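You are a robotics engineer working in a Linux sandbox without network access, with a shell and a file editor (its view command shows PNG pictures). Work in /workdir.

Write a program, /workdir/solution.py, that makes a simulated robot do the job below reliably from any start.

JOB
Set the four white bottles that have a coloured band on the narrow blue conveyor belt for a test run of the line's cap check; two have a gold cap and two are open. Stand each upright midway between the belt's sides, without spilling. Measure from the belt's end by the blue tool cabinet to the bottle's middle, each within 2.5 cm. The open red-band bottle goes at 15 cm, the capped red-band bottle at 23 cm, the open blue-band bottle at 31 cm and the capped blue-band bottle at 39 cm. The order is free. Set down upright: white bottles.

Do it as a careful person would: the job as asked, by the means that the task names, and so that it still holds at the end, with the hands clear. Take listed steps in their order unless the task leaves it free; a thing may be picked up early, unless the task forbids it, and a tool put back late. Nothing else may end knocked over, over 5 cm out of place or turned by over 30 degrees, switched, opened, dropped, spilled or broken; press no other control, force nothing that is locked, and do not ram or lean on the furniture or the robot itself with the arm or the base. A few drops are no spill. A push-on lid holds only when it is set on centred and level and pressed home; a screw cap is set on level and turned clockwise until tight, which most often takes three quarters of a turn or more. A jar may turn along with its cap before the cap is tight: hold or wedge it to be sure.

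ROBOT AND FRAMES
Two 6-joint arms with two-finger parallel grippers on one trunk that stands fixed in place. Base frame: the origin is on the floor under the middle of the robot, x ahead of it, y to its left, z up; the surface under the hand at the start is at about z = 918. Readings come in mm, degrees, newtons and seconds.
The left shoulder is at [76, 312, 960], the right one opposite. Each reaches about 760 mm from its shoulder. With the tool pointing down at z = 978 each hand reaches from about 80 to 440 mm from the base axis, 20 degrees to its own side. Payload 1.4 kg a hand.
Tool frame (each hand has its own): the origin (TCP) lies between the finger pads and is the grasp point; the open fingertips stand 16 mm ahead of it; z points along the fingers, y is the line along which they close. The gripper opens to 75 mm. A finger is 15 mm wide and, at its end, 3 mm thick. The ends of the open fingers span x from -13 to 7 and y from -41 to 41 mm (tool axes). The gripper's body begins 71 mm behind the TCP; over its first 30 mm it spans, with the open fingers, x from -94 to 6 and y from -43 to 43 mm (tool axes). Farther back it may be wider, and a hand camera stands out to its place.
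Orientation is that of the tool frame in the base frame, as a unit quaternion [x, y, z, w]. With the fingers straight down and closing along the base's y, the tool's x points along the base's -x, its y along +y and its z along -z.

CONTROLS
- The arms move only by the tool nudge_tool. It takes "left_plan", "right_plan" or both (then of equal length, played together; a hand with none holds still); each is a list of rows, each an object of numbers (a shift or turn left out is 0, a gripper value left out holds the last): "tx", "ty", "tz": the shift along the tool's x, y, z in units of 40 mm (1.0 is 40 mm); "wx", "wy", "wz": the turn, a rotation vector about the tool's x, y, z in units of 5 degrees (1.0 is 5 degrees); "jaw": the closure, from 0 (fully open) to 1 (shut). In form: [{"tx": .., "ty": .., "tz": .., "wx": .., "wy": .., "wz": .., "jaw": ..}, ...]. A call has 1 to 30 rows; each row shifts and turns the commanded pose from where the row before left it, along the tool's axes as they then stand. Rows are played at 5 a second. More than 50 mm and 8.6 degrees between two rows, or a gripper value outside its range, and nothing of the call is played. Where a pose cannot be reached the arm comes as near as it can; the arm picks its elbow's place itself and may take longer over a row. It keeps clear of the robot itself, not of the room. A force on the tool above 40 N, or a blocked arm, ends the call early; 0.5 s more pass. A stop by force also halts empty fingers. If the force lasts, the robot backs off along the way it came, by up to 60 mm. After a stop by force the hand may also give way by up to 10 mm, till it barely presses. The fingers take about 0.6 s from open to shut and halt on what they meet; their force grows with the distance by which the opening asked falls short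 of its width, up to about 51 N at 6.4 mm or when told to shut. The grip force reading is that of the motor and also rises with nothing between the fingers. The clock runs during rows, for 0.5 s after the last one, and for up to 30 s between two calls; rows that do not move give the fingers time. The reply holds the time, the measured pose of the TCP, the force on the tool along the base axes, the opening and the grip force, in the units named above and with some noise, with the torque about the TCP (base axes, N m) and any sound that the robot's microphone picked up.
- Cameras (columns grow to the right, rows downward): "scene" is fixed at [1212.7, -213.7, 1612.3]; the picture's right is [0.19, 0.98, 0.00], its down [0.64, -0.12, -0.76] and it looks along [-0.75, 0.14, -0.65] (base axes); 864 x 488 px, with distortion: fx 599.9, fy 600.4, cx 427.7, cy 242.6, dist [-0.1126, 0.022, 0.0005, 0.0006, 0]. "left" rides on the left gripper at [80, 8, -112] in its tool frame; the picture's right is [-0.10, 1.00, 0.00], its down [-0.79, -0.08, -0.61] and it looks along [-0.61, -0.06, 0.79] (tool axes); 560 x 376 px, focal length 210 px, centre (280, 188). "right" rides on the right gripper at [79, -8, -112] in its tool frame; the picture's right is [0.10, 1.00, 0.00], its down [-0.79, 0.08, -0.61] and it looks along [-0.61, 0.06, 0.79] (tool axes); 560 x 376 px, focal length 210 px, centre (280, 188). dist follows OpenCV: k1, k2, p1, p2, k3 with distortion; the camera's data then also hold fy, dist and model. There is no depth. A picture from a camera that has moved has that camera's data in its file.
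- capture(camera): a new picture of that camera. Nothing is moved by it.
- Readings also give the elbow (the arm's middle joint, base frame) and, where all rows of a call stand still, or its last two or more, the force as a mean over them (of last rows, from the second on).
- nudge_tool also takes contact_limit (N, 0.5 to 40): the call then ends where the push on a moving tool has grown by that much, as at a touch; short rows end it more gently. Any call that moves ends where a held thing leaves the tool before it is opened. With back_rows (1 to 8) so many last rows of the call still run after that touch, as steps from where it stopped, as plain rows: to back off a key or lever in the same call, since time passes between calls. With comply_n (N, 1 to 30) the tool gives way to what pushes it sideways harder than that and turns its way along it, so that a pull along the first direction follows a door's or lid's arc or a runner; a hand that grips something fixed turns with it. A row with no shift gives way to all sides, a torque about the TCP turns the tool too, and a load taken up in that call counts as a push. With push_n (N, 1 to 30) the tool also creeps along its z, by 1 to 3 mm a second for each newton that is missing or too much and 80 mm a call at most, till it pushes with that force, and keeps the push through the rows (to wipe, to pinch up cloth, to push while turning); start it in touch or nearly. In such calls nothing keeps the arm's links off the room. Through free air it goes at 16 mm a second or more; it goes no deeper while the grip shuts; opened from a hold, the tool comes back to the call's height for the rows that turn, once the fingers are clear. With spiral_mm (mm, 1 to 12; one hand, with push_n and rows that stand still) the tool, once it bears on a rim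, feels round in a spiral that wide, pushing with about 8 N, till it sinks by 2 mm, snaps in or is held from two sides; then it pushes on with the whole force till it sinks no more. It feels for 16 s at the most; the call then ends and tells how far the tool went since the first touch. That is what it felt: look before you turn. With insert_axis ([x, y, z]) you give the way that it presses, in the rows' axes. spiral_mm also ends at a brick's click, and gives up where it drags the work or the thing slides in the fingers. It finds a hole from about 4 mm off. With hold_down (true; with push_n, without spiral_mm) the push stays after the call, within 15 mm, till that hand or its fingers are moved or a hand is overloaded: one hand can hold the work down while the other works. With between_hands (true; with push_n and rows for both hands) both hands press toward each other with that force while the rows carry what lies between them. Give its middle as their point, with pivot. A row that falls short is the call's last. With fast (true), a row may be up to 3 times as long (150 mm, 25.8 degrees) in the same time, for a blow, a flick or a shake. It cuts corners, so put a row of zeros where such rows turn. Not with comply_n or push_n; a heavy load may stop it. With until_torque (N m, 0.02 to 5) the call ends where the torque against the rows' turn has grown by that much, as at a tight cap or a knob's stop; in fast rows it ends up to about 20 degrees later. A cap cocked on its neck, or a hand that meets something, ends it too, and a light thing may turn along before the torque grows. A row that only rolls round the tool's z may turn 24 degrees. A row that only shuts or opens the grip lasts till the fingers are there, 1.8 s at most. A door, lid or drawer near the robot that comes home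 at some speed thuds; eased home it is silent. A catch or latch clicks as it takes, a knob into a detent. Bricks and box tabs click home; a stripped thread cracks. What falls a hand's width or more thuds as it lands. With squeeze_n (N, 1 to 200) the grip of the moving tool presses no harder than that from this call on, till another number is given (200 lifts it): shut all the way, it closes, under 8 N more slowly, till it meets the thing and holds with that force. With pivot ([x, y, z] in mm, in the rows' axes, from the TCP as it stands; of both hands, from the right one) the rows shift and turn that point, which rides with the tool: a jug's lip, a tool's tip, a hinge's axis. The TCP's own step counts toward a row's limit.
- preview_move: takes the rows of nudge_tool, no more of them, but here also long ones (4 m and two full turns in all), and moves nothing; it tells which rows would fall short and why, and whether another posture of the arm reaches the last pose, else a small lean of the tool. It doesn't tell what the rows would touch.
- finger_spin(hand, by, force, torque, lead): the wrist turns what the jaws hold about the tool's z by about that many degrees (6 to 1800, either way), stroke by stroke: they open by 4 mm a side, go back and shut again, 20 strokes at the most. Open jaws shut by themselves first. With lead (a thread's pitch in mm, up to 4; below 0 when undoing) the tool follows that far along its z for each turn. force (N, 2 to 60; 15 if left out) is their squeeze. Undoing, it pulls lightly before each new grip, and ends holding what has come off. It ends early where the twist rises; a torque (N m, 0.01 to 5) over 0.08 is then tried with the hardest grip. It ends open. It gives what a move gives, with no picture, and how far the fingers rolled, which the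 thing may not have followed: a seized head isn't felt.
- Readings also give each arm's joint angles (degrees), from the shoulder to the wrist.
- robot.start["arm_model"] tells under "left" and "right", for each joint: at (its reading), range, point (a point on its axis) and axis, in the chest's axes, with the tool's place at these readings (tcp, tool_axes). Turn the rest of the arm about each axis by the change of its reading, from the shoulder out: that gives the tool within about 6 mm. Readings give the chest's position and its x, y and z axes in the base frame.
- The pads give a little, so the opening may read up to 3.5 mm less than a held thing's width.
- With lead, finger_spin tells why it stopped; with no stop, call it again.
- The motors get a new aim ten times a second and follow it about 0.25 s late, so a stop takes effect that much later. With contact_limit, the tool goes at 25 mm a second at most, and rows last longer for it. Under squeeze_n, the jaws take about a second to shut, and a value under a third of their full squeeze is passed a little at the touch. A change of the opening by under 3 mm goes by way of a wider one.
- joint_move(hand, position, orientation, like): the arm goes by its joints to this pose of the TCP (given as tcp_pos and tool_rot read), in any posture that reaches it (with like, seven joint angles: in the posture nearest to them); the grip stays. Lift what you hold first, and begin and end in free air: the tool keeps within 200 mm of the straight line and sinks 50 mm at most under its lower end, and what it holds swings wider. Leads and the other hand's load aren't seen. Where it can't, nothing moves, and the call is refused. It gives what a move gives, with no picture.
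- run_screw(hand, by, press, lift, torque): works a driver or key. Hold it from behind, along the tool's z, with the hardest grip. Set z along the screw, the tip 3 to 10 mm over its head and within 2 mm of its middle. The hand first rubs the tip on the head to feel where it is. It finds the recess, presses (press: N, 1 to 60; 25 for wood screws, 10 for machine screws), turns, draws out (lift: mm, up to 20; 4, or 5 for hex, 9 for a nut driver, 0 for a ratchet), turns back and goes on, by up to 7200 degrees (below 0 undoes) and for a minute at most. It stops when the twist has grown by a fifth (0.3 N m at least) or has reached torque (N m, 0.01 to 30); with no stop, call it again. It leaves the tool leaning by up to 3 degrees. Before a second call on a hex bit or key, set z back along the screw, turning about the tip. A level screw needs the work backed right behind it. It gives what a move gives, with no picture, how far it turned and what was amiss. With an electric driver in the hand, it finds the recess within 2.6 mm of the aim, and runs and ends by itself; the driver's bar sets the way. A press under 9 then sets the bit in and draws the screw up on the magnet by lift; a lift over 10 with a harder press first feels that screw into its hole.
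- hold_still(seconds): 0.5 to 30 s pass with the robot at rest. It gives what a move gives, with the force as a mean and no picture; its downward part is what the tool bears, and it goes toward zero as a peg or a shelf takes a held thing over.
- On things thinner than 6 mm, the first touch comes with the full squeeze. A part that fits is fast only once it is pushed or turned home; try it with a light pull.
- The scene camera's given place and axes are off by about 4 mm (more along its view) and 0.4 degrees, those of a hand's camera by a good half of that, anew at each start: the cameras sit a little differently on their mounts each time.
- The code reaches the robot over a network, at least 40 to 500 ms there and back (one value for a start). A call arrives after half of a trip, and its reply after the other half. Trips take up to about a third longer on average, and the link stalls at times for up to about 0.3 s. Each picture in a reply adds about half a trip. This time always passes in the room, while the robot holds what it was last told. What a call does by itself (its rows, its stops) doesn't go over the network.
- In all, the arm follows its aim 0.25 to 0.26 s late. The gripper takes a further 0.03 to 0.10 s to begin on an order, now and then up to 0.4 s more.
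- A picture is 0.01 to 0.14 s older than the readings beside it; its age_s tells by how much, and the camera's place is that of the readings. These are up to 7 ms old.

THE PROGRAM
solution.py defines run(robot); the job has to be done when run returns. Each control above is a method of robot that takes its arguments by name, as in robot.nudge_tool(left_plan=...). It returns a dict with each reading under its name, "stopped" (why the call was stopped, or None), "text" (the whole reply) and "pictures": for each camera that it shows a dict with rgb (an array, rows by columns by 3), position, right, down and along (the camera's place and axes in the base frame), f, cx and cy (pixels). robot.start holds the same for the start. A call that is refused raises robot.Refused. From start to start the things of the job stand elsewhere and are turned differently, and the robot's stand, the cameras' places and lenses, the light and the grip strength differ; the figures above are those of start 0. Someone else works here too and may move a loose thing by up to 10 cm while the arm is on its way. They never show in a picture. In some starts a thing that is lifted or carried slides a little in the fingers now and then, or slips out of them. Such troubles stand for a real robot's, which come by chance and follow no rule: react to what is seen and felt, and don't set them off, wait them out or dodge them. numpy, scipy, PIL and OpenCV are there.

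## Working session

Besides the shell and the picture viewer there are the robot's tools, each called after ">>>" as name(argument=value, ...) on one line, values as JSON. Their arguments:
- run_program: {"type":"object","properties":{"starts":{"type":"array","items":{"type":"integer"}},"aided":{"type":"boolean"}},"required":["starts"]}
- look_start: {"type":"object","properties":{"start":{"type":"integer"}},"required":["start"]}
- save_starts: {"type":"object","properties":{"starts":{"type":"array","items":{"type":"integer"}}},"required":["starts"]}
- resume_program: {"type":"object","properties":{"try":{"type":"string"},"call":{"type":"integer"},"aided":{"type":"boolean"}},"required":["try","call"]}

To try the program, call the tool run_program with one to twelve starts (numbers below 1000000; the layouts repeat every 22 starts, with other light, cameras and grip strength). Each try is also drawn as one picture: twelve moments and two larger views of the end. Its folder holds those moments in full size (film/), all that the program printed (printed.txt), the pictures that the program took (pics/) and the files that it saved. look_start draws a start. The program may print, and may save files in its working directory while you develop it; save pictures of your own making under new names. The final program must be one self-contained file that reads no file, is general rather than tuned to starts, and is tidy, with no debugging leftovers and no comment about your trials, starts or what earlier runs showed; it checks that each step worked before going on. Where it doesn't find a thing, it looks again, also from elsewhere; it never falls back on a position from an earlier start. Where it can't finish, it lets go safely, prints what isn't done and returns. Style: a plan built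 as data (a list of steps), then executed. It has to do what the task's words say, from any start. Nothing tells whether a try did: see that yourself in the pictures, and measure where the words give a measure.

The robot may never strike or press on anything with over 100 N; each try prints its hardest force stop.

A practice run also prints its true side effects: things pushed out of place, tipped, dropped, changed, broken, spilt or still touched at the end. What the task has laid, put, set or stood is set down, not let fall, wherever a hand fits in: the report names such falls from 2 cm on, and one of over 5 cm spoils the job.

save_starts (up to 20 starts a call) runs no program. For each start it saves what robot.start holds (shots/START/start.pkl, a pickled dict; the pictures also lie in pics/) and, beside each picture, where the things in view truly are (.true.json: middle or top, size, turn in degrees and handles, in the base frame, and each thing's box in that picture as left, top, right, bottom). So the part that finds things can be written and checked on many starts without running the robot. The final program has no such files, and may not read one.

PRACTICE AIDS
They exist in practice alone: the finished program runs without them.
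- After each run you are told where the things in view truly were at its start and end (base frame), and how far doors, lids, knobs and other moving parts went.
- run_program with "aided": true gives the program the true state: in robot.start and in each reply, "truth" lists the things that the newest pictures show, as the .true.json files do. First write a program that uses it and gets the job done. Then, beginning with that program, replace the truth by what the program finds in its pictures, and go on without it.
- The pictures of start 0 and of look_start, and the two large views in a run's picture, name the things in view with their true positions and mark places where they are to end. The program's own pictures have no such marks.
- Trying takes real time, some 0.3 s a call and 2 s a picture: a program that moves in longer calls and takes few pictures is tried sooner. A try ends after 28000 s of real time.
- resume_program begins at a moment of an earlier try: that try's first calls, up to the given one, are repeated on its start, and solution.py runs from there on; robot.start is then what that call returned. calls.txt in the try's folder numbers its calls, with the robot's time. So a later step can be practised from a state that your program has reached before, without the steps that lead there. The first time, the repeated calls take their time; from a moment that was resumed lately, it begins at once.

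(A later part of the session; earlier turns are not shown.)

>>> run_program(starts=[342,343,344,345,346,347,348,349,350,351,352,353])

```text
start 342: the program ran to its end; ended at 340 s after 232 calls; force stops 0; side effects: none; picture: runs/034_start342/film.png
truly, at the start (base frame, mm): sample bottle middle [491.0, -459.0, 964.0], turned -158.0 degrees; belt's tail end top [680.0, -290.0, 920.0], turned -180.0 degrees; sample bottle middle [420.0, -283.0, 964.0], turned -159.0 degrees; reject bottle middle [318.0, -176.0, 964.0], turned -29.0 degrees; reject bottle middle [498.0, -130.0, 964.0], turned -119.0 degrees; gold cap middle [420.0, -283.0, 1007.0], turned -159.0 degrees; stop gate middle [622.0, -456.0, 981.0], turned to 0.0 degrees (shut 0.0, open 90.0); gold cap middle [318.0, -176.0, 1007.0], turned -29.0 degrees; inspection lamp switch middle [500.0, -562.0, 951.0], turned to 0.0 degrees (shut 0.0, open 90.0); direction switch middle [805.0, -335.0, 986.0], turned to 0.0 degrees (shut 0.0, open 90.0); speed dial middle [805.0, -425.0, 986.0], turned to 45.0 degrees (shut 0.0, open 90.0); microfibre cloth middle [549.0, 499.0, 893.0]; main switch middle [805.0, -60.0, 985.0], turned to 90.0 degrees (shut 0.0, open 90.0); jog button middle [893.0, -305.0, 982.0], slid to -0.0 (shut 0.0, open 4.0); counter reset button middle [893.0, -240.0, 982.0], slid to -0.0 (shut 0.0, open 4.0); stop button middle [893.0, -370.0, 982.0], slid to -0.0 (shut 0.0, open 4.0)
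truly, at the end (base frame, mm): sample bottle middle [681.0, -302.0, 966.0], turned -139.0 degrees; belt's tail end top [680.0, -290.0, 920.0], turned -180.0 degrees; sample bottle middle [680.0, -382.0, 966.0], turned 160.0 degrees; reject bottle middle [681.0, -225.0, 966.0], turned -45.0 degrees; reject bottle middle [680.0, -143.0, 966.0], turned -133.0 degrees; microfibre cloth middle [549.0, 499.0, 893.0]; inspection lamp switch middle [500.0, -562.0, 951.0], turned to 0.0 degrees (shut 0.0, open 90.0); stop gate middle [622.0, -456.0, 981.0], turned to 0.0 degrees (shut 0.0, open 90.0)
truly, parts that move: stop gate turns from 0 (shut) to 90 (open) degrees: 0 at the start, 0 to 0 on the way, 0 at the end; inspection lamp switch turns from 0 (shut) to 90 (open) degrees: 0 at the start, 0 to 0 on the way, 0 at the end; direction switch turns from 0 (shut) to 90 (open) degrees: 0 at the start, 0 to 0 on the way, 0 at the end; speed dial turns from 0 (shut) to 90 (open) degrees: 45 at the start, 45 to 45 on the way, 45 at the end; main switch turns from 0 (shut) to 90 (open) degrees: 90 at the start, 90 to 90 on the way, 90 at the end; jog button slides from 0 (shut) to 4 (open) mm: -0 at the start, -0 to -0 on the way, -0 at the end; counter reset button slides from 0 (shut) to 4 (open) mm: -0 at the start, -0 to -0 on the way, -0 at the end; stop button slides from 0 (shut) to 4 (open) mm: -0 at the start, -0 to -0 on the way, -0 at the end
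Done: the open red-band bottle at 15 cm.
Done: the capped red-band bottle at 23 cm.
Done: the open blue-band bottle at 31 cm.
Done: the capped blue-band bottle at 39 cm.

start 343: the program ran to its end; ended at 326 s after 241 calls; force stops 0; side effects: none; picture: runs/034_start343/film.png
truly, at the start (base frame, mm): sample bottle middle [601.0, 260.0, 964.0], turned 127.0 degrees; belt's tail end top [615.0, 559.0, 920.0], turned -135.0 degrees; sample bottle middle [465.0, 221.0, 964.0], turned 3.0 degrees; reject bottle middle [375.0, 309.0, 964.0], turned 143.0 degrees; reject bottle middle [351.0, 513.0, 964.0], turned -57.0 degrees; gold cap middle [375.0, 309.0, 1007.0], turned 143.0 degrees; gold cap middle [465.0, 221.0, 1007.0], turned 3.0 degrees
truly, at the end (base frame, mm): sample bottle middle [629.0, 549.0, 966.0], turned -157.0 degrees; belt's tail end top [615.0, 559.0, 920.0], turned -135.0 degrees; sample bottle middle [680.0, 490.0, 966.0], turned 24.0 degrees; reject bottle middle [565.0, 605.0, 966.0], turned 179.0 degrees; reject bottle middle [511.0, 657.0, 966.0], turned -73.0 degrees; gold cap middle [565.0, 605.0, 1009.0], turned 179.0 degrees
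truly, parts that move: inspection lamp switch turns from 0 (shut) to 90 (open) degrees: 0 at the start, 0 to 0 on the way, 0 at the end; stop gate turns from 0 (shut) to 90 (open) degrees: 0 at the start, 0 to 0 on the way, 0 at the end; direction switch turns from 0 (shut) to 90 (open) degrees: 0 at the start, 0 to 0 on the way, 0 at the end; speed dial turns from 0 (shut) to 90 (open) degrees: 45 at the start, 45 to 45 on the way, 45 at the end; main switch turns from 0 (shut) to 90 (open) degrees: 90 at the start, 90 to 90 on the way, 90 at the end; jog button slides from 0 (shut) to 4 (open) mm: -0 at the start, -0 to -0 on the way, -0 at the end; counter reset button slides from 0 (shut) to 4 (open) mm: -0 at the start, -0 to -0 on the way, -0 at the end; stop button slides from 0 (shut) to 4 (open) mm: -0 at the start, -0 to -0 on the way, -0 at the end
Done: the open red-band bottle at 15 cm.
Done: the capped red-band bottle at 23 cm.
Done: the open blue-band bottle at 31 cm.
Done: the capped blue-band bottle at 39 cm.

start 344: the program ran to its end; ended at 425 s after 294 calls; force stops 0; side effects: none; picture: runs/034_start344/film.png
truly, at the start (base frame, mm): sample bottle middle [410.0, -369.0, 964.0], turned -140.0 degrees; belt's tail end top [680.0, -190.0, 920.0], turned -180.0 degrees; sample bottle middle [385.0, -267.0, 964.0], turned 133.0 degrees; reject bottle middle [327.0, -172.0, 964.0], turned 57.0 degrees; reject bottle middle [454.0, -65.0, 964.0], turned -71.0 degrees; gold cap middle [385.0, -267.0, 1007.0], turned 133.0 degrees; stop gate middle [622.0, -356.0, 981.0], turned to 0.0 degrees (shut 0.0, open 90.0); inspection lamp switch middle [500.0, -462.0, 951.0], turned to 0.0 degrees (shut 0.0, open 90.0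); gold cap middle [327.0, -172.0, 1007.0], turned 57.0 degrees; speed dial middle [805.0, -325.0, 986.0], turned to 45.0 degrees (shut 0.0, open 90.0); direction switch middle [805.0, -235.0, 986.0], turned to 0.0 degrees (shut 0.0, open 90.0); microfibre cloth middle [549.0, 599.0, 893.0]; white carton middle [790.0, -530.0, 938.0], turned 177.0 degrees; start button middle [893.0, -335.0, 982.0], slid to -0.0 (shut 0.0, open 4.0); stop button middle [893.0, -270.0, 982.0], slid to -0.0 (shut 0.0, open 4.0); jog button middle [893.0, -205.0, 982.0], slid to -0.0 (shut 0.0, open 4.0)
truly, at the end (base frame, mm): sample bottle middle [680.0, -204.0, 966.0], turned -100.0 degrees; belt's tail end top [680.0, -190.0, 920.0], turned -180.0 degrees; sample bottle middle [681.0, -286.0, 966.0], turned 103.0 degrees; reject bottle middle [681.0, -123.0, 966.0], turned 56.0 degrees; reject bottle middle [675.0, -44.0, 966.0], turned -56.0 degrees; microfibre cloth middle [549.0, 599.0, 893.0]; inspection lamp switch middle [500.0, -462.0, 951.0], turned to 0.0 degrees (shut 0.0, open 90.0); stop gate middle [622.0, -356.0, 981.0], turned to 0.0 degrees (shut 0.0, open 90.0)
truly, parts that move: stop gate turns from 0 (shut) to 90 (open) degrees: 0 at the start, 0 to 0 on the way, 0 at the end; inspection lamp switch turns from 0 (shut) to 90 (open) degrees: 0 at the start, 0 to 0 on the way, 0 at the end; speed dial turns from 0 (shut) to 90 (open) degrees: 45 at the start, 45 to 45 on the way, 45 at the end; direction switch turns from 0 (shut) to 90 (open) degrees: 0 at the start, 0 to 0 on the way, 0 at the end; start button slides from 0 (shut) to 4 (open) mm: -0 at the start, -0 to -0 on the way, -0 at the end; stop button slides from 0 (shut) to 4 (open) mm: -0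 at the start, -0 to -0 on the way, -0 at the end; jog button slides from 0 (shut) to 4 (open) mm: -0 at the start, -0 to -0 on the way, -0 at the end; main switch turns from 0 (shut) to 90 (open) degrees: 90 at the start, 90 to 90 on the way, 90 at the end
Looking again, as the open blue-band bottle has slid in the fingers.
Done: the open red-band bottle at 15 cm.
Done: the capped red-band bottle at 23 cm.
Done: the open blue-band bottle at 31 cm.
Done: the capped blue-band bottle at 39 cm.

start 345: the program ran to its end; ended at 364 s after 228 calls; force stops 0; side effects: none; picture: runs/034_start345/film.png
truly, at the start (base frame, mm): sample bottle middle [434.0, -354.0, 964.0], turned -161.0 degrees; belt's tail end top [680.0, -240.0, 920.0], turned -180.0 degrees; sample bottle middle [390.0, -214.0, 964.0], turned -63.0 degrees; reject bottle middle [388.0, -110.0, 964.0], turned 117.0 degrees; reject bottle middle [590.0, -69.0, 964.0], turned -48.0 degrees; gold cap middle [390.0, -214.0, 1007.0], turned -63.0 degrees; stop gate middle [622.0, -406.0, 981.0], turned to 0.0 degrees (shut 0.0, open 90.0); gold cap middle [388.0, -110.0, 1007.0], turned 117.0 degrees; inspection lamp switch middle [500.0, -512.0, 951.0], turned to 0.0 degrees (shut 0.0, open 90.0); direction switch middle [805.0, -285.0, 986.0], turned to 0.0 degrees (shut 0.0, open 90.0); speed dial middle [805.0, -375.0, 986.0], turned to 45.0 degrees (shut 0.0, open 90.0); microfibre cloth middle [549.0, 549.0, 893.0]; main switch middle [805.0, -10.0, 985.0], turned to 90.0 degrees (shut 0.0, open 90.0); stop button middle [893.0, -320.0, 982.0], slid to -0.0 (shut 0.0, open 4.0); jog button middle [893.0, -255.0, 982.0], slid to -0.0 (shut 0.0, open 4.0); start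 button middle [893.0, -385.0, 982.0], slid to -0.0 (shut 0.0, open 4.0)
truly, at the end (base frame, mm): sample bottle middle [683.0, -255.0, 966.0], turned -154.0 degrees; belt's tail end top [680.0, -240.0, 920.0], turned -180.0 degrees; sample bottle middle [677.0, -341.0, 966.0], turned -111.0 degrees; reject bottle middle [682.0, -179.0, 966.0], turned 110.0 degrees; reject bottle middle [676.0, -99.0, 966.0], turned -65.0 degrees; microfibre cloth middle [549.0, 549.0, 893.0]; main switch middle [805.0, -10.0, 985.0], turned to 90.0 degrees (shut 0.0, open 90.0); inspection lamp switch middle [500.0, -512.0, 951.0], turned to 0.0 degrees (shut 0.0, open 90.0); stop gate middle [622.0, -406.0, 981.0], turned to 0.0 degrees (shut 0.0, open 90.0); gold cap middle [682.0, -179.0, 1009.0], turned 110.0 degrees
truly, parts that move: stop gate turns from 0 (shut) to 90 (open) degrees: 0 at the start, 0 to 0 on the way, 0 at the end; inspection lamp switch turns from 0 (shut) to 90 (open) degrees: 0 at the start, 0 to 0 on the way, 0 at the end; direction switch turns from 0 (shut) to 90 (open) degrees: 0 at the start, 0 to 0 on the way, 0 at the end; speed dial turns from 0 (shut) to 90 (open) degrees: 45 at the start, 45 to 45 on the way, 45 at the end; main switch turns from 0 (shut) to 90 (open) degrees: 90 at the start, 90 to 90 on the way, 90 at the end; stop button slides from 0 (shut) to 4 (open) mm: -0 at the start, -0 to -0 on the way, -0 at the end; jog button slides from 0 (shut) to 4 (open) mm: -0 at the start, -0 to -0 on the way, -0 at the end; start button slides from 0 (shut) to 4 (open) mm: -0 at the start, -0 to -0 on the way, -0 at the end
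Done: the open red-band bottle at 15 cm.
Done: the capped red-band bottle at 23 cm.
Done: the open blue-band bottle at 31 cm.
Done: the capped blue-band bottle at 39 cm.

start 346: the program ran to its end; ended at 328 s after 242 calls; force stops 0; side effects: none; picture: runs/034_start346/film.png
truly, at the start (base frame, mm): sample bottle middle [521.0, -348.0, 964.0], turned -35.0 degrees; belt's tail end top [680.0, -190.0, 920.0], turned -180.0 degrees; sample bottle middle [317.0, -249.0, 964.0], turned -90.0 degrees; reject bottle middle [376.0, -114.0, 964.0], turned -179.0 degrees; reject bottle middle [549.0, -21.0, 964.0], turned -28.0 degrees; stop gate middle [622.0, -356.0, 981.0], turned to 0.0 degrees (shut 0.0, open 90.0); inspection lamp switch middle [500.0, -462.0, 951.0], turned to 0.0 degrees (shut 0.0, open 90.0); gold cap middle [317.0, -249.0, 1007.0], turned -90.0 degrees; gold cap middle [376.0, -114.0, 1007.0], turned -179.0 degrees; speed dial middle [805.0, -325.0, 986.0], turned to 45.0 degrees (shut 0.0, open 90.0); direction switch middle [805.0, -235.0, 986.0], turned to 0.0 degrees (shut 0.0, open 90.0); microfibre cloth middle [549.0, 599.0, 893.0]; white carton middle [790.0, -530.0, 938.0], turned 177.0 degrees; stop button middle [893.0, -270.0, 982.0], slid to -0.0 (shut 0.0, open 4.0); start button middle [893.0, -335.0, 982.0], slid to -0.0 (shut 0.0, open 4.0); jog button middle [893.0, -205.0, 982.0], slid to -0.0 (shut 0.0, open 4.0)
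truly, at the end (base frame, mm): sample bottle middle [681.0, -209.0, 966.0], turned -29.0 degrees; belt's tail end top [680.0, -190.0, 920.0], turned -180.0 degrees; sample bottle middle [680.0, -293.0, 966.0], turned -152.0 degrees; reject bottle middle [679.0, -131.0, 966.0], turned 171.0 degrees; reject bottle middle [679.0, -48.0, 966.0], turned -49.0 degrees; microfibre cloth middle [549.0, 599.0, 893.0]; inspection lamp switch middle [500.0, -462.0, 951.0], turned to 0.0 degrees (shut 0.0, open 90.0); stop gate middle [622.0, -356.0, 981.0], turned to 0.0 degrees (shut 0.0, open 90.0)
truly, parts that move: stop gate turns from 0 (shut) to 90 (open) degrees: 0 at the start, 0 to 0 on the way, 0 at the end; inspection lamp switch turns from 0 (shut) to 90 (open) degrees: 0 at the start, 0 to 0 on the way, 0 at the end; speed dial turns from 0 (shut) to 90 (open) degrees: 45 at the start, 45 to 45 on the way, 45 at the end; direction switch turns from 0 (shut) to 90 (open) degrees: 0 at the start, 0 to 0 on the way, 0 at the end; stop button slides from 0 (shut) to 4 (open) mm: -0 at the start, -0 to -0 on the way, -0 at the end; start button slides from 0 (shut) to 4 (open) mm: -0 at the start, -0 to -0 on the way, -0 at the end; jog button slides from 0 (shut) to 4 (open) mm: -0 at the start, -0 to -0 on the way, -0 at the end; main switch turns from 0 (shut) to 90 (open) degrees: 90 at the start, 90 to 90 on the way, 90 at the end
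Done: the open red-band bottle at 15 cm.
Done: the capped red-band bottle at 23 cm.
Done: the open blue-band bottle at 31 cm.
Done: the capped blue-band bottle at 39 cm.

start 347: the program ran to its end; ended at 361 s after 220 calls; force stops 0; side effects: none; picture: runs/034_start347/film.png
truly, at the start (base frame, mm): sample bottle middle [468.0, -311.0, 964.0], turned -84.0 degrees; belt's tail end top [680.0, -290.0, 920.0], turned -180.0 degrees; sample bottle middle [355.0, -254.0, 964.0], turned 78.0 degrees; reject bottle middle [442.0, -232.0, 964.0], turned -178.0 degrees; reject bottle middle [553.0, -72.0, 964.0], turned 89.0 degrees; gold cap middle [442.0, -232.0, 1007.0], turned -178.0 degrees; gold cap middle [355.0, -254.0, 1007.0], turned 78.0 degrees; stop gate middle [622.0, -456.0, 981.0], turned to 0.0 degrees (shut 0.0, open 90.0); inspection lamp switch middle [500.0, -562.0, 951.0], turned to 0.0 degrees (shut 0.0, open 90.0); direction switch middle [805.0, -335.0, 986.0], turned to 0.0 degrees (shut 0.0, open 90.0); speed dial middle [805.0, -425.0, 986.0], turned to 45.0 degrees (shut 0.0, open 90.0); microfibre cloth middle [549.0, 499.0, 893.0]; main switch middle [805.0, -60.0, 985.0], turned to 90.0 degrees (shut 0.0, open 90.0); jog button middle [893.0, -305.0, 982.0], slid to -0.0 (shut 0.0, open 4.0); counter reset button middle [893.0, -240.0, 982.0], slid to -0.0 (shut 0.0, open 4.0); stop button middle [893.0, -370.0, 982.0], slid to -0.0 (shut 0.0, open 4.0)
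truly, at the end (base frame, mm): sample bottle middle [682.0, -305.0, 966.0], turned -122.0 degrees; belt's tail end top [680.0, -290.0, 920.0], turned -180.0 degrees; sample bottle middle [679.0, -387.0, 966.0], turned 56.0 degrees; reject bottle middle [679.0, -227.0, 966.0], turned 157.0 degrees; reject bottle middle [681.0, -148.0, 966.0], turned 74.0 degrees; microfibre cloth middle [549.0, 499.0, 893.0]; inspection lamp switch middle [500.0, -562.0, 951.0], turned to 0.0 degrees (shut 0.0, open 90.0); stop gate middle [622.0, -456.0, 981.0], turned to 0.0 degrees (shut 0.0, open 90.0); gold cap middle [679.0, -227.0, 1009.0], turned 157.0 degrees
truly, parts that move: stop gate turns from 0 (shut) to 90 (open) degrees: 0 at the start, 0 to 0 on the way, 0 at the end; inspection lamp switch turns from 0 (shut) to 90 (open) degrees: 0 at the start, 0 to 0 on the way, 0 at the end; direction switch turns from 0 (shut) to 90 (open) degrees: 0 at the start, 0 to 0 on the way, 0 at the end; speed dial turns from 0 (shut) to 90 (open) degrees: 45 at the start, 45 to 45 on the way, 45 at the end; main switch turns from 0 (shut) to 90 (open) degrees: 90 at the start, 90 to 90 on the way, 90 at the end; jog button slides from 0 (shut) to 4 (open) mm: -0 at the start, -0 to -0 on the way, -0 at the end; counter reset button slides from 0 (shut) to 4 (open) mm: -0 at the start, -0 to -0 on the way, -0 at the end; stop button slides from 0 (shut) to 4 (open) mm: -0 at the start, -0 to -0 on the way, -0 at the end
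Done: the open red-band bottle at 15 cm.
Done: the capped red-band bottle at 23 cm.
Done: the open blue-band bottle at 31 cm.
Done: the capped blue-band bottle at 39 cm.

start 348: the program ran to its end; ended at 348 s after 226 calls; force stops 0; side effects: none; picture: runs/034_start348/film.png
truly, at the start (base frame, mm): sample bottle middle [549.0, 303.0, 964.0], turned 170.0 degrees; belt's tail end top [680.0, 410.0, 920.0], turned -180.0 degrees; sample bottle middle [423.0, 415.0, 964.0], turned -65.0 degrees; reject bottle middle [446.0, 589.0, 964.0], turned 113.0 degrees; reject bottle middle [537.0, 651.0, 964.0], turned -30.0 degrees; gold cap middle [423.0, 415.0, 1007.0], turned -65.0 degrees; sample rack middle [370.0, -425.0, 933.0], turned -180.0 degrees; inspection lamp switch middle [500.0, 138.0, 951.0], turned to 0.0 degrees (shut 0.0, open 90.0); check scale middle [480.0, -620.0, 927.0], turned 90.0 degrees; gold cap middle [446.0, 589.0, 1007.0], turned 113.0 degrees; stop gate middle [622.0, 244.0, 981.0], turned to 0.0 degrees (shut 0.0, open 90.0); lab beaker middle [550.0, -415.0, 965.0], turned -180.0 degrees; tester hood middle [463.0, -220.0, 1046.0], turned to -0.0 degrees (shut 0.0, open 95.0); red reject tray middle [440.0, -830.0, 935.0], turned 180.0 degrees
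truly, at the end (base frame, mm): sample bottle middle [684.0, 392.0, 966.0], turned 172.0 degrees; belt's tail end top [680.0, 410.0, 920.0], turned -180.0 degrees; sample bottle middle [679.0, 310.0, 966.0], turned -110.0 degrees; reject bottle middle [680.0, 471.0, 966.0], turned 91.0 degrees; reject bottle middle [677.0, 550.0, 966.0], turned -63.0 degrees; sample rack middle [370.0, -425.0, 933.0], turned -180.0 degrees; check scale middle [480.0, -620.0, 927.0], turned 90.0 degrees; lab beaker middle [550.0, -415.0, 965.0], turned -180.0 degrees; tester hood middle [463.0, -220.0, 1046.0], turned to -0.0 degrees (shut 0.0, open 95.0); inspection lamp switch middle [500.0, 138.0, 951.0], turned to 0.0 degrees (shut 0.0, open 90.0); stop gate middle [622.0, 244.0, 981.0], turned to 0.0 degrees (shut 0.0, open 90.0); red reject tray middle [440.0, -830.0, 935.0], turned 180.0 degrees
truly, parts that move: inspection lamp switch turns from 0 (shut) to 90 (open) degrees: 0 at the start, 0 to 0 on the way, 0 at the end; stop gate turns from 0 (shut) to 90 (open) degrees: 0 at the start, 0 to 0 on the way, 0 at the end; tester hood turns from 0 (shut) to 95 (open) degrees: -0 at the start, -0 to -0 on the way, -0 at the end; direction switch turns from 0 (shut) to 90 (open) degrees: 0 at the start, 0 to 0 on the way, 0 at the end; speed dial turns from 0 (shut) to 90 (open) degrees: 45 at the start, 45 to 45 on the way, 45 at the end; main switch turns from 0 (shut) to 90 (open) degrees: 90 at the start, 90 to 90 on the way, 90 at the end; jog button slides from 0 (shut) to 4 (open) mm: -0 at the start, -0 to -0 on the way, -0 at the end; counter reset button slides from 0 (shut) to 4 (open) mm: -0 at the start, -0 to -0 on the way, -0 at the end
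Done: the open red-band bottle at 15 cm.
Done: the capped red-band bottle at 23 cm.
Done: the open blue-band bottle at 31 cm.
Done: the capped blue-band bottle at 39 cm.

start 349: the program ran to its end; ended at 353 s after 239 calls; force stops 0; side effects: none; picture: runs/034_start349/film.png
truly, at the start (base frame, mm): sample bottle middle [484.0, -311.0, 964.0], turned -133.0 degrees; belt's tail end top [730.0, -140.0, 920.0], turned -180.0 degrees; sample bottle middle [431.0, -221.0, 964.0], turned -126.0 degrees; reject bottle middle [381.0, -154.0, 964.0], turned -106.0 degrees; reject bottle middle [479.0, 15.0, 964.0], turned 108.0 degrees; gold cap middle [431.0, -221.0, 1007.0], turned -126.0 degrees; inspection lamp switch middle [550.0, -412.0, 951.0], turned to 0.0 degrees (shut 0.0, open 90.0); gold cap middle [381.0, -154.0, 1007.0], turned -106.0 degrees; tester hood middle [513.0, -770.0, 1046.0], turned to -0.0 degrees (shut 0.0, open 95.0)
truly, at the end (base frame, mm): sample bottle middle [734.0, -160.0, 966.0], turned -116.0 degrees; belt's tail end top [730.0, -140.0, 920.0], turned -180.0 degrees; sample bottle middle [729.0, -241.0, 966.0], turned -158.0 degrees; reject bottle middle [729.0, -82.0, 966.0], turned -111.0 degrees; reject bottle middle [728.0, -3.0, 966.0], turned 95.0 degrees; inspection lamp switch middle [550.0, -412.0, 951.0], turned to 0.0 degrees (shut 0.0, open 90.0)
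truly, parts that move: inspection lamp switch turns from 0 (shut) to 90 (open) degrees: 0 at the start, 0 to 0 on the way, 0 at the end; tester hood turns from 0 (shut) to 95 (open) degrees: -0 at the start, -0 to -0 on the way, -0 at the end; stop gate turns from 0 (shut) to 90 (open) degrees: 0 at the start, 0 to 0 on the way, 0 at the end; main switch turns from 0 (shut) to 90 (open) degrees: 90 at the start, 90 to 90 on the way, 90 at the end; direction switch turns from 0 (shut) to 90 (open) degrees: 0 at the start, 0 to 0 on the way, 0 at the end; emergency stop slides from 0 (shut) to 8 (open) mm: 0 at the start, 0 to 0 on the way, 0 at the end; carton belt switch turns from 0 (shut) to 90 (open) degrees: 0 at the start, 0 to 0 on the way, 0 at the end; counter reset button slides from 0 (shut) to 4 (open) mm: -0 at the start, -0 to -0 on the way, -0 at the end
Done: the open red-band bottle at 15 cm.
Done: the capped red-band bottle at 23 cm.
Done: the open blue-band bottle at 31 cm.
Done: the capped blue-band bottle at 39 cm.

start 350: the program ran to its end; ended at 368 s after 244 calls; force stops 0; side effects: none; picture: runs/034_start350/film.png
truly, at the start (base frame, mm): sample bottle middle [530.0, -319.0, 964.0], turned 103.0 degrees; belt's tail end top [680.0, -190.0, 920.0], turned -180.0 degrees; sample bottle middle [355.0, -174.0, 964.0], turned -172.0 degrees; reject bottle middle [440.0, -87.0, 964.0], turned -171.0 degrees; reject bottle middle [515.0, 33.0, 964.0], turned -139.0 degrees; stop gate middle [622.0, -356.0, 981.0], turned to 0.0 degrees (shut 0.0, open 90.0); inspection lamp switch middle [500.0, -462.0, 951.0], turned to 0.0 degrees (shut 0.0, open 90.0); gold cap middle [355.0, -174.0, 1007.0], turned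 -172.0 degrees; gold cap middle [440.0, -87.0, 1007.0], turned -171.0 degrees; speed dial middle [805.0, -325.0, 986.0], turned to 45.0 degrees (shut 0.0, open 90.0); direction switch middle [805.0, -235.0, 986.0], turned to 0.0 degrees (shut 0.0, open 90.0); white carton middle [790.0, -530.0, 938.0], turned 177.0 degrees; stop button middle [893.0, -270.0, 982.0], slid to -0.0 (shut 0.0, open 4.0); start button middle [893.0, -335.0, 982.0], slid to -0.0 (shut 0.0, open 4.0); microfibre cloth middle [549.0, 599.0, 893.0]; jog button middle [893.0, -205.0, 982.0], slid to -0.0 (shut 0.0, open 4.0)
truly, at the end (base frame, mm): sample bottle middle [677.0, -209.0, 966.0], turned 108.0 degrees; belt's tail end top [680.0, -190.0, 920.0], turned -180.0 degrees; sample bottle middle [681.0, -291.0, 966.0], turned 150.0 degrees; reject bottle middle [679.0, -131.0, 966.0], turned 170.0 degrees; reject bottle middle [678.0, -53.0, 966.0], turned -176.0 degrees; inspection lamp switch middle [500.0, -462.0, 951.0], turned to 0.0 degrees (shut 0.0, open 90.0); microfibre cloth middle [549.0, 599.0, 893.0]; stop gate middle [622.0, -356.0, 981.0], turned to 0.0 degrees (shut 0.0, open 90.0)
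truly, parts that move: stop gate turns from 0 (shut) to 90 (open) degrees: 0 at the start, 0 to 0 on the way, 0 at the end; inspection lamp switch turns from 0 (shut) to 90 (open) degrees: 0 at the start, 0 to 0 on the way, 0 at the end; speed dial turns from 0 (shut) to 90 (open) degrees: 45 at the start, 45 to 45 on the way, 45 at the end; direction switch turns from 0 (shut) to 90 (open) degrees: 0 at the start, 0 to 0 on the way, 0 at the end; stop button slides from 0 (shut) to 4 (open) mm: -0 at the start, -0 to -0 on the way, -0 at the end; start button slides from 0 (shut) to 4 (open) mm: -0 at the start, -0 to -0 on the way, -0 at the end; jog button slides from 0 (shut) to 4 (open) mm: -0 at the start, -0 to -0 on the way, -0 at the end; main switch turns from 0 (shut) to 90 (open) degrees: 90 at the start, 90 to 90 on the way, 90 at the end
Done: the open red-band bottle at 15 cm.
Done: the capped red-band bottle at 23 cm.
Done: the open blue-band bottle at 31 cm.
Done: the capped blue-band bottle at 39 cm.

start 351: the program ran to its end; ended at 356 s after 239 calls; force stops 0; side effects: none; picture: runs/034_start351/film.png
truly, at the start (base frame, mm): sample bottle middle [417.0, -501.0, 964.0], turned -17.0 degrees; belt's tail end top [680.0, -290.0, 920.0], turned -180.0 degrees; sample bottle middle [374.0, -311.0, 964.0], turned 119.0 degrees; reject bottle middle [324.0, -222.0, 964.0], turned -53.0 degrees; reject bottle middle [495.0, -185.0, 964.0], turned 116.0 degrees; gold cap middle [374.0, -311.0, 1007.0], turned 119.0 degrees; gold cap middle [324.0, -222.0, 1007.0], turned -53.0 degrees; stop gate middle [622.0, -456.0, 981.0], turned to 0.0 degrees (shut 0.0, open 90.0); direction switch middle [805.0, -335.0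, 986.0], turned to 0.0 degrees (shut 0.0, open 90.0); speed dial middle [805.0, -425.0, 986.0], turned to 45.0 degrees (shut 0.0, open 90.0); microfibre cloth middle [549.0, 499.0, 893.0]; main switch middle [805.0, -60.0, 985.0], turned to 90.0 degrees (shut 0.0, open 90.0); jog button middle [893.0, -305.0, 982.0], slid to -0.0 (shut 0.0, open 4.0); counter reset button middle [893.0, -240.0, 982.0], slid to -0.0 (shut 0.0, open 4.0); stop button middle [893.0, -370.0, 982.0], slid to -0.0 (shut 0.0, open 4.0); carton belt switch middle [891.0, -180.0, 986.0], turned to 0.0 degrees (shut 0.0, open 90.0)
truly, at the end (base frame, mm): sample bottle middle [679.0, -307.0, 966.0], turned 62.0 degrees; belt's tail end top [680.0, -290.0, 920.0], turned -180.0 degrees; sample bottle middle [679.0, -388.0, 966.0], turned 63.0 degrees; reject bottle middle [678.0, -223.0, 966.0], turned -71.0 degrees; reject bottle middle [679.0, -144.0, 966.0], turned 113.0 degrees; microfibre cloth middle [549.0, 499.0, 893.0]; inspection lamp switch middle [500.0, -562.0, 951.0], turned to 0.0 degrees (shut 0.0, open 90.0); stop gate middle [622.0, -456.0, 981.0], turned to 0.0 degrees (shut 0.0, open 90.0); gold cap middle [678.0, -223.0, 1009.0], turned -71.0 degrees
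truly, parts that move: stop gate turns from 0 (shut) to 90 (open) degrees: 0 at the start, 0 to 0 on the way, 0 at the end; direction switch turns from 0 (shut) to 90 (open) degrees: 0 at the start, 0 to 0 on the way, 0 at the end; speed dial turns from 0 (shut) to 90 (open) degrees: 45 at the start, 45 to 45 on the way, 45 at the end; main switch turns from 0 (shut) to 90 (open) degrees: 90 at the start, 90 to 90 on the way, 90 at the end; jog button slides from 0 (shut) to 4 (open) mm: -0 at the start, -0 to -0 on the way, -0 at the end; counter reset button slides from 0 (shut) to 4 (open) mm: -0 at the start, -0 to -0 on the way, -0 at the end; stop button slides from 0 (shut) to 4 (open) mm: -0 at the start, -0 to -0 on the way, -0 at the end; carton belt switch turns from 0 (shut) to 90 (open) degrees: 0 at the start, 0 to 0 on the way, 0 at the end
Done: the open red-band bottle at 15 cm.
Done: the capped red-band bottle at 23 cm.
Done: the open blue-band bottle at 31 cm.
Done: the capped blue-band bottle at 39 cm.

start 352: the program ran to its end; ended at 390 s after 231 calls; force stops 0; side effects: none; picture: runs/034_start352/film.png
truly, at the start (base frame, mm): sample bottle middle [496.0, -382.0, 964.0], turned -10.0 degrees; belt's tail end top [680.0, -190.0, 920.0], turned -180.0 degrees; sample bottle middle [352.0, -215.0, 964.0], turned 12.0 degrees; reject bottle middle [394.0, -157.0, 964.0], turned -108.0 degrees; reject bottle middle [545.0, -108.0, 964.0], turned -119.0 degrees; stop gate middle [622.0, -356.0, 981.0], turned to 0.0 degrees (shut 0.0, open 90.0); gold cap middle [352.0, -215.0, 1007.0], turned 12.0 degrees; gold cap middle [394.0, -157.0, 1007.0], turned -108.0 degrees; inspection lamp switch middle [500.0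, -462.0, 951.0], turned to 0.0 degrees (shut 0.0, open 90.0); speed dial middle [805.0, -325.0, 986.0], turned to 45.0 degrees (shut 0.0, open 90.0); direction switch middle [805.0, -235.0, 986.0], turned to 0.0 degrees (shut 0.0, open 90.0); microfibre cloth middle [549.0, 599.0, 893.0]; white carton middle [790.0, -530.0, 938.0], turned 177.0 degrees; stop button middle [893.0, -270.0, 982.0], slid to -0.0 (shut 0.0, open 4.0); start button middle [893.0, -335.0, 982.0], slid to -0.0 (shut 0.0, open 4.0); jog button middle [893.0, -205.0, 982.0], slid to -0.0 (shut 0.0, open 4.0)
truly, at the end (base frame, mm): sample bottle middle [681.0, -204.0, 966.0], turned 12.0 degrees; belt's tail end top [680.0, -190.0, 920.0], turned -180.0 degrees; sample bottle middle [681.0, -286.0, 966.0], turned -53.0 degrees; reject bottle middle [680.0, -127.0, 966.0], turned -110.0 degrees; reject bottle middle [680.0, -49.0, 966.0], turned -83.0 degrees; microfibre cloth middle [549.0, 599.0, 893.0]; inspection lamp switch middle [500.0, -462.0, 951.0], turned to 0.0 degrees (shut 0.0, open 90.0); stop gate middle [622.0, -356.0, 981.0], turned to 0.0 degrees (shut 0.0, open 90.0)
truly, parts that move: stop gate turns from 0 (shut) to 90 (open) degrees: 0 at the start, 0 to 0 on the way, 0 at the end; inspection lamp switch turns from 0 (shut) to 90 (open) degrees: 0 at the start, 0 to 0 on the way, 0 at the end; speed dial turns from 0 (shut) to 90 (open) degrees: 45 at the start, 45 to 45 on the way, 45 at the end; direction switch turns from 0 (shut) to 90 (open) degrees: 0 at the start, 0 to 0 on the way, 0 at the end; stop button slides from 0 (shut) to 4 (open) mm: -0 at the start, -0 to -0 on the way, -0 at the end; start button slides from 0 (shut) to 4 (open) mm: -0 at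 the start, -0 to -0 on the way, -0 at the end; jog button slides from 0 (shut) to 4 (open) mm: -0 at the start, -0 to -0 on the way, -0 at the end; main switch turns from 0 (shut) to 90 (open) degrees: 90 at the start, 90 to 90 on the way, 90 at the end
Done: the open red-band bottle at 15 cm.
Done: the capped red-band bottle at 23 cm.
Done: the open blue-band bottle at 31 cm.
Done: the capped blue-band bottle at 39 cm.

start 353: the program ran to its end; ended at 551 s after 305 calls; force stops 0; side effects: none; picture: runs/034_start353/film.png
truly, at the start (base frame, mm): sample bottle middle [423.0, -357.0, 964.0], turned 95.0 degrees; belt's tail end top [680.0, -190.0, 920.0], turned -180.0 degrees; sample bottle middle [402.0, -190.0, 964.0], turned 103.0 degrees; reject bottle middle [361.0, -109.0, 964.0], turned 154.0 degrees; reject bottle middle [447.0, -48.0, 964.0], turned -29.0 degrees; gold cap middle [402.0, -190.0, 1007.0], turned 103.0 degrees; stop gate middle [622.0, -356.0, 981.0], turned to 0.0 degrees (shut 0.0, open 90.0); inspection lamp switch middle [500.0, -462.0, 951.0], turned to 0.0 degrees (shut 0.0, open 90.0); gold cap middle [361.0, -109.0, 1007.0], turned 154.0 degrees; speed dial middle [805.0, -325.0, 986.0], turned to 45.0 degrees (shut 0.0, open 90.0); direction switch middle [805.0, -235.0, 986.0], turned to 0.0 degrees (shut 0.0, open 90.0); microfibre cloth middle [549.0, 599.0, 893.0]; white carton middle [790.0, -530.0, 938.0], turned 177.0 degrees; stop button middle [893.0, -270.0, 982.0], slid to -0.0 (shut 0.0, open 4.0); start button middle [893.0, -335.0, 982.0], slid to -0.0 (shut 0.0, open 4.0); jog button middle [893.0, -205.0, 982.0], slid to -0.0 (shut 0.0, open 4.0)
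truly, at the end (base frame, mm): sample bottle middle [681.0, -203.0, 966.0], turned 113.0 degrees; belt's tail end top [680.0, -190.0, 920.0], turned -180.0 degrees; sample bottle middle [679.0, -289.0, 966.0], turned 45.0 degrees; reject bottle middle [682.0, -125.0, 966.0], turned 137.0 degrees; reject bottle middle [676.0, -48.0, 966.0], turned -76.0 degrees; microfibre cloth middle [549.0, 599.0, 893.0]; inspection lamp switch middle [500.0, -462.0, 951.0], turned to 0.0 degrees (shut 0.0, open 90.0); stop gate middle [622.0, -356.0, 981.0], turned to 0.0 degrees (shut 0.0, open 90.0)
truly, parts that move: stop gate turns from 0 (shut) to 90 (open) degrees: 0 at the start, 0 to 0 on the way, 0 at the end; inspection lamp switch turns from 0 (shut) to 90 (open) degrees: 0 at the start, 0 to 0 on the way, 0 at the end; speed dial turns from 0 (shut) to 90 (open) degrees: 45 at the start, 45 to 45 on the way, 45 at the end; direction switch turns from 0 (shut) to 90 (open) degrees: 0 at the start, 0 to 0 on the way, 0 at the end; stop button slides from 0 (shut) to 4 (open) mm: -0 at the start, -0 to -0 on the way, -0 at the end; start button slides from 0 (shut) to 4 (open) mm: -0 at the start, -0 to -0 on the way, -0 at the end; jog button slides from 0 (shut) to 4 (open) mm: -0 at the start, -0 to -0 on the way, -0 at the end; main switch turns from 0 (shut) to 90 (open) degrees: 90 at the start, 90 to 90 on the way, 90 at the end
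Looking again, as the move was stopped (stopped in row 10 (right hand): the held thing left the tool; the commanded pose is now the measured one).
Looking again, as the open blue-band bottle has slid in the fingers.
Looking again, as the open blue-band bottle has slid in the fingers.
Done: the open red-band bottle at 15 cm.
Done: the capped red-band bottle at 23 cm.
Done: the open blue-band bottle at 31 cm.
Done: the capped blue-band bottle at 39 cm.
```

```bash
cd /workdir; cmp solution.py dev/final_v7.py && cmp solution.py runs/034_start353/solution.py && echo "solution.py is the file that ran"; grep -n -i "debug\|trace\|truth\|open(\|pickle\|imread\|start [0-9]" solution.py; python - <<'E'
import numpy as np
s=.5**.5
# belt top point (290 mm from the end), direction, true ends: open blue, capped blue, capped red, open red
R={342:((680,-290),(0,-1),[(681,-302),(680,-382),(681,-225),(680,-143)]),
343:((615,559),(s,-s),[(629,549),(680,490),(565,605),(511,657)]),
344:((680,-190),(0,-1),[(680,-204),(681,-286),(681,-123),(675,-44)]),
345:((680,-240),(0,-1),[(683,-255),(677,-341),(682,-179),(676,-99)]),
346:((680,-190),(0,-1),[(681,-209),(680,-293),(679,-131),(679,-48)]),
347:((680,-290),(0,-1),[(682,-305),(679,-387),(679,-227),(681,-148)]),
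348:((680,410),(0,-1),[(684,392),(679,310),(680,471),(677,550)]),
349:((730,-140),(0,-1),[(734,-160),(729,-241),(729,-82),(728,-3)]),
350:((680,-190),(0,-1),[(677,-209),(681,-291),(679,-131),(678,-53)]),
351:((680,-290),(0,-1),[(679,-307),(679,-388),(678,-223),(679,-144)]),
352:((680,-190),(0,-1),[(681,-204),(681,-286),(680,-127),(680,-49)]),
353:((680,-190),(0,-1),[(681,-203),(679,-289),(682,-125),(676,-48)])}
A=[];C=[]
for n,(t,u,P) in R.items():
    u=np.array(u);d=np.array(P)-(np.array(t)-290*u)
    a=d@u-[310,390,230,150];c=d@[u[1],-u[0]];A+=list(a);C+=list(c);print(n,a.round(),c.round())
print('worst along',np.abs(A).max().round(1),'across',np.abs(C).max().round(1))
E
cat runs/034_start353/printed.txt
```

```text
solution.py is the file that ran
342 [-8 -8 -5 -7] [-1  0 -1  0]
343 [-3. -5. -8. -3.] [-3.  3.  3.  4.]
344 [-6 -4 -7 -6] [ 0 -1 -1  5]
345 [-5  1 -1 -1] [-3  3 -2  4]
346 [-1  3  1 -2] [-1  0  1  1]
347 [-5 -3 -3 -2] [-2  1  1 -1]
348 [-2  0 -1  0] [-4  1  0  3]
349 [0 1 2 3] [-4  1  1  2]
350 [-1  1  1  3] [ 3 -1  1  2]
351 [-3 -2 -7 -6] [1 1 2 1]
352 [-6 -4 -3 -1] [-1 -1  0  0]
353 [-7 -1 -5 -2] [-1  1 -2  4]
worst along 8.0 across 5.0
Looking again, as the move was stopped (stopped in row 10 (right hand): the held thing left the tool; the commanded pose is now the measured one).
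Looking again, as the open blue-band bottle has slid in the fingers.
Looking again, as the open blue-band bottle has slid in the fingers.
Done: the open red-band bottle at 15 cm.
Done: the capped red-band bottle at 23 cm.
Done: the open blue-band bottle at 31 cm.
Done: the capped blue-band bottle at 39 cm.
```

View /workdir/runs/034_start353/film.png

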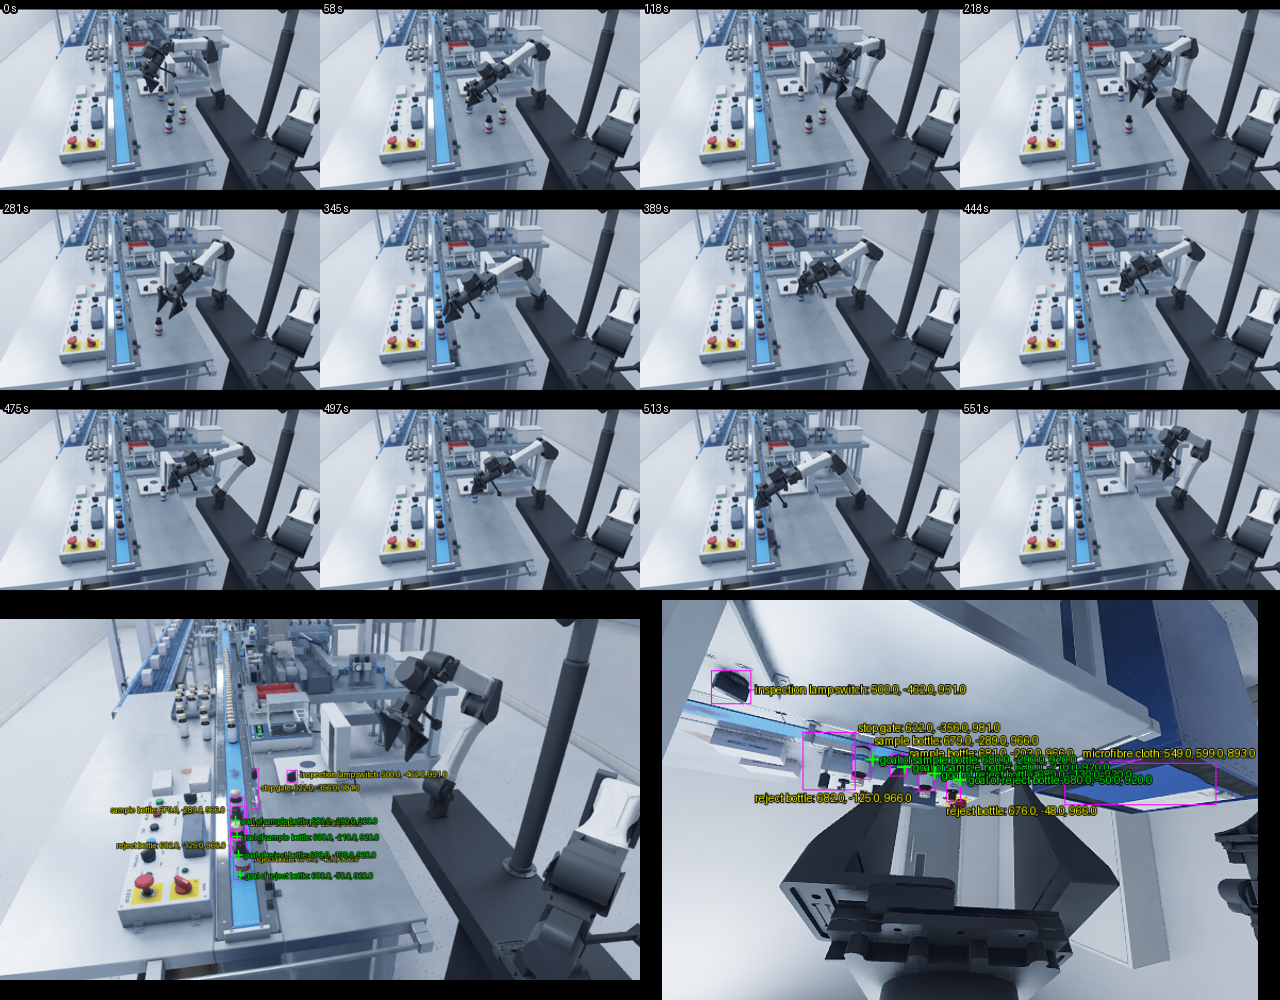

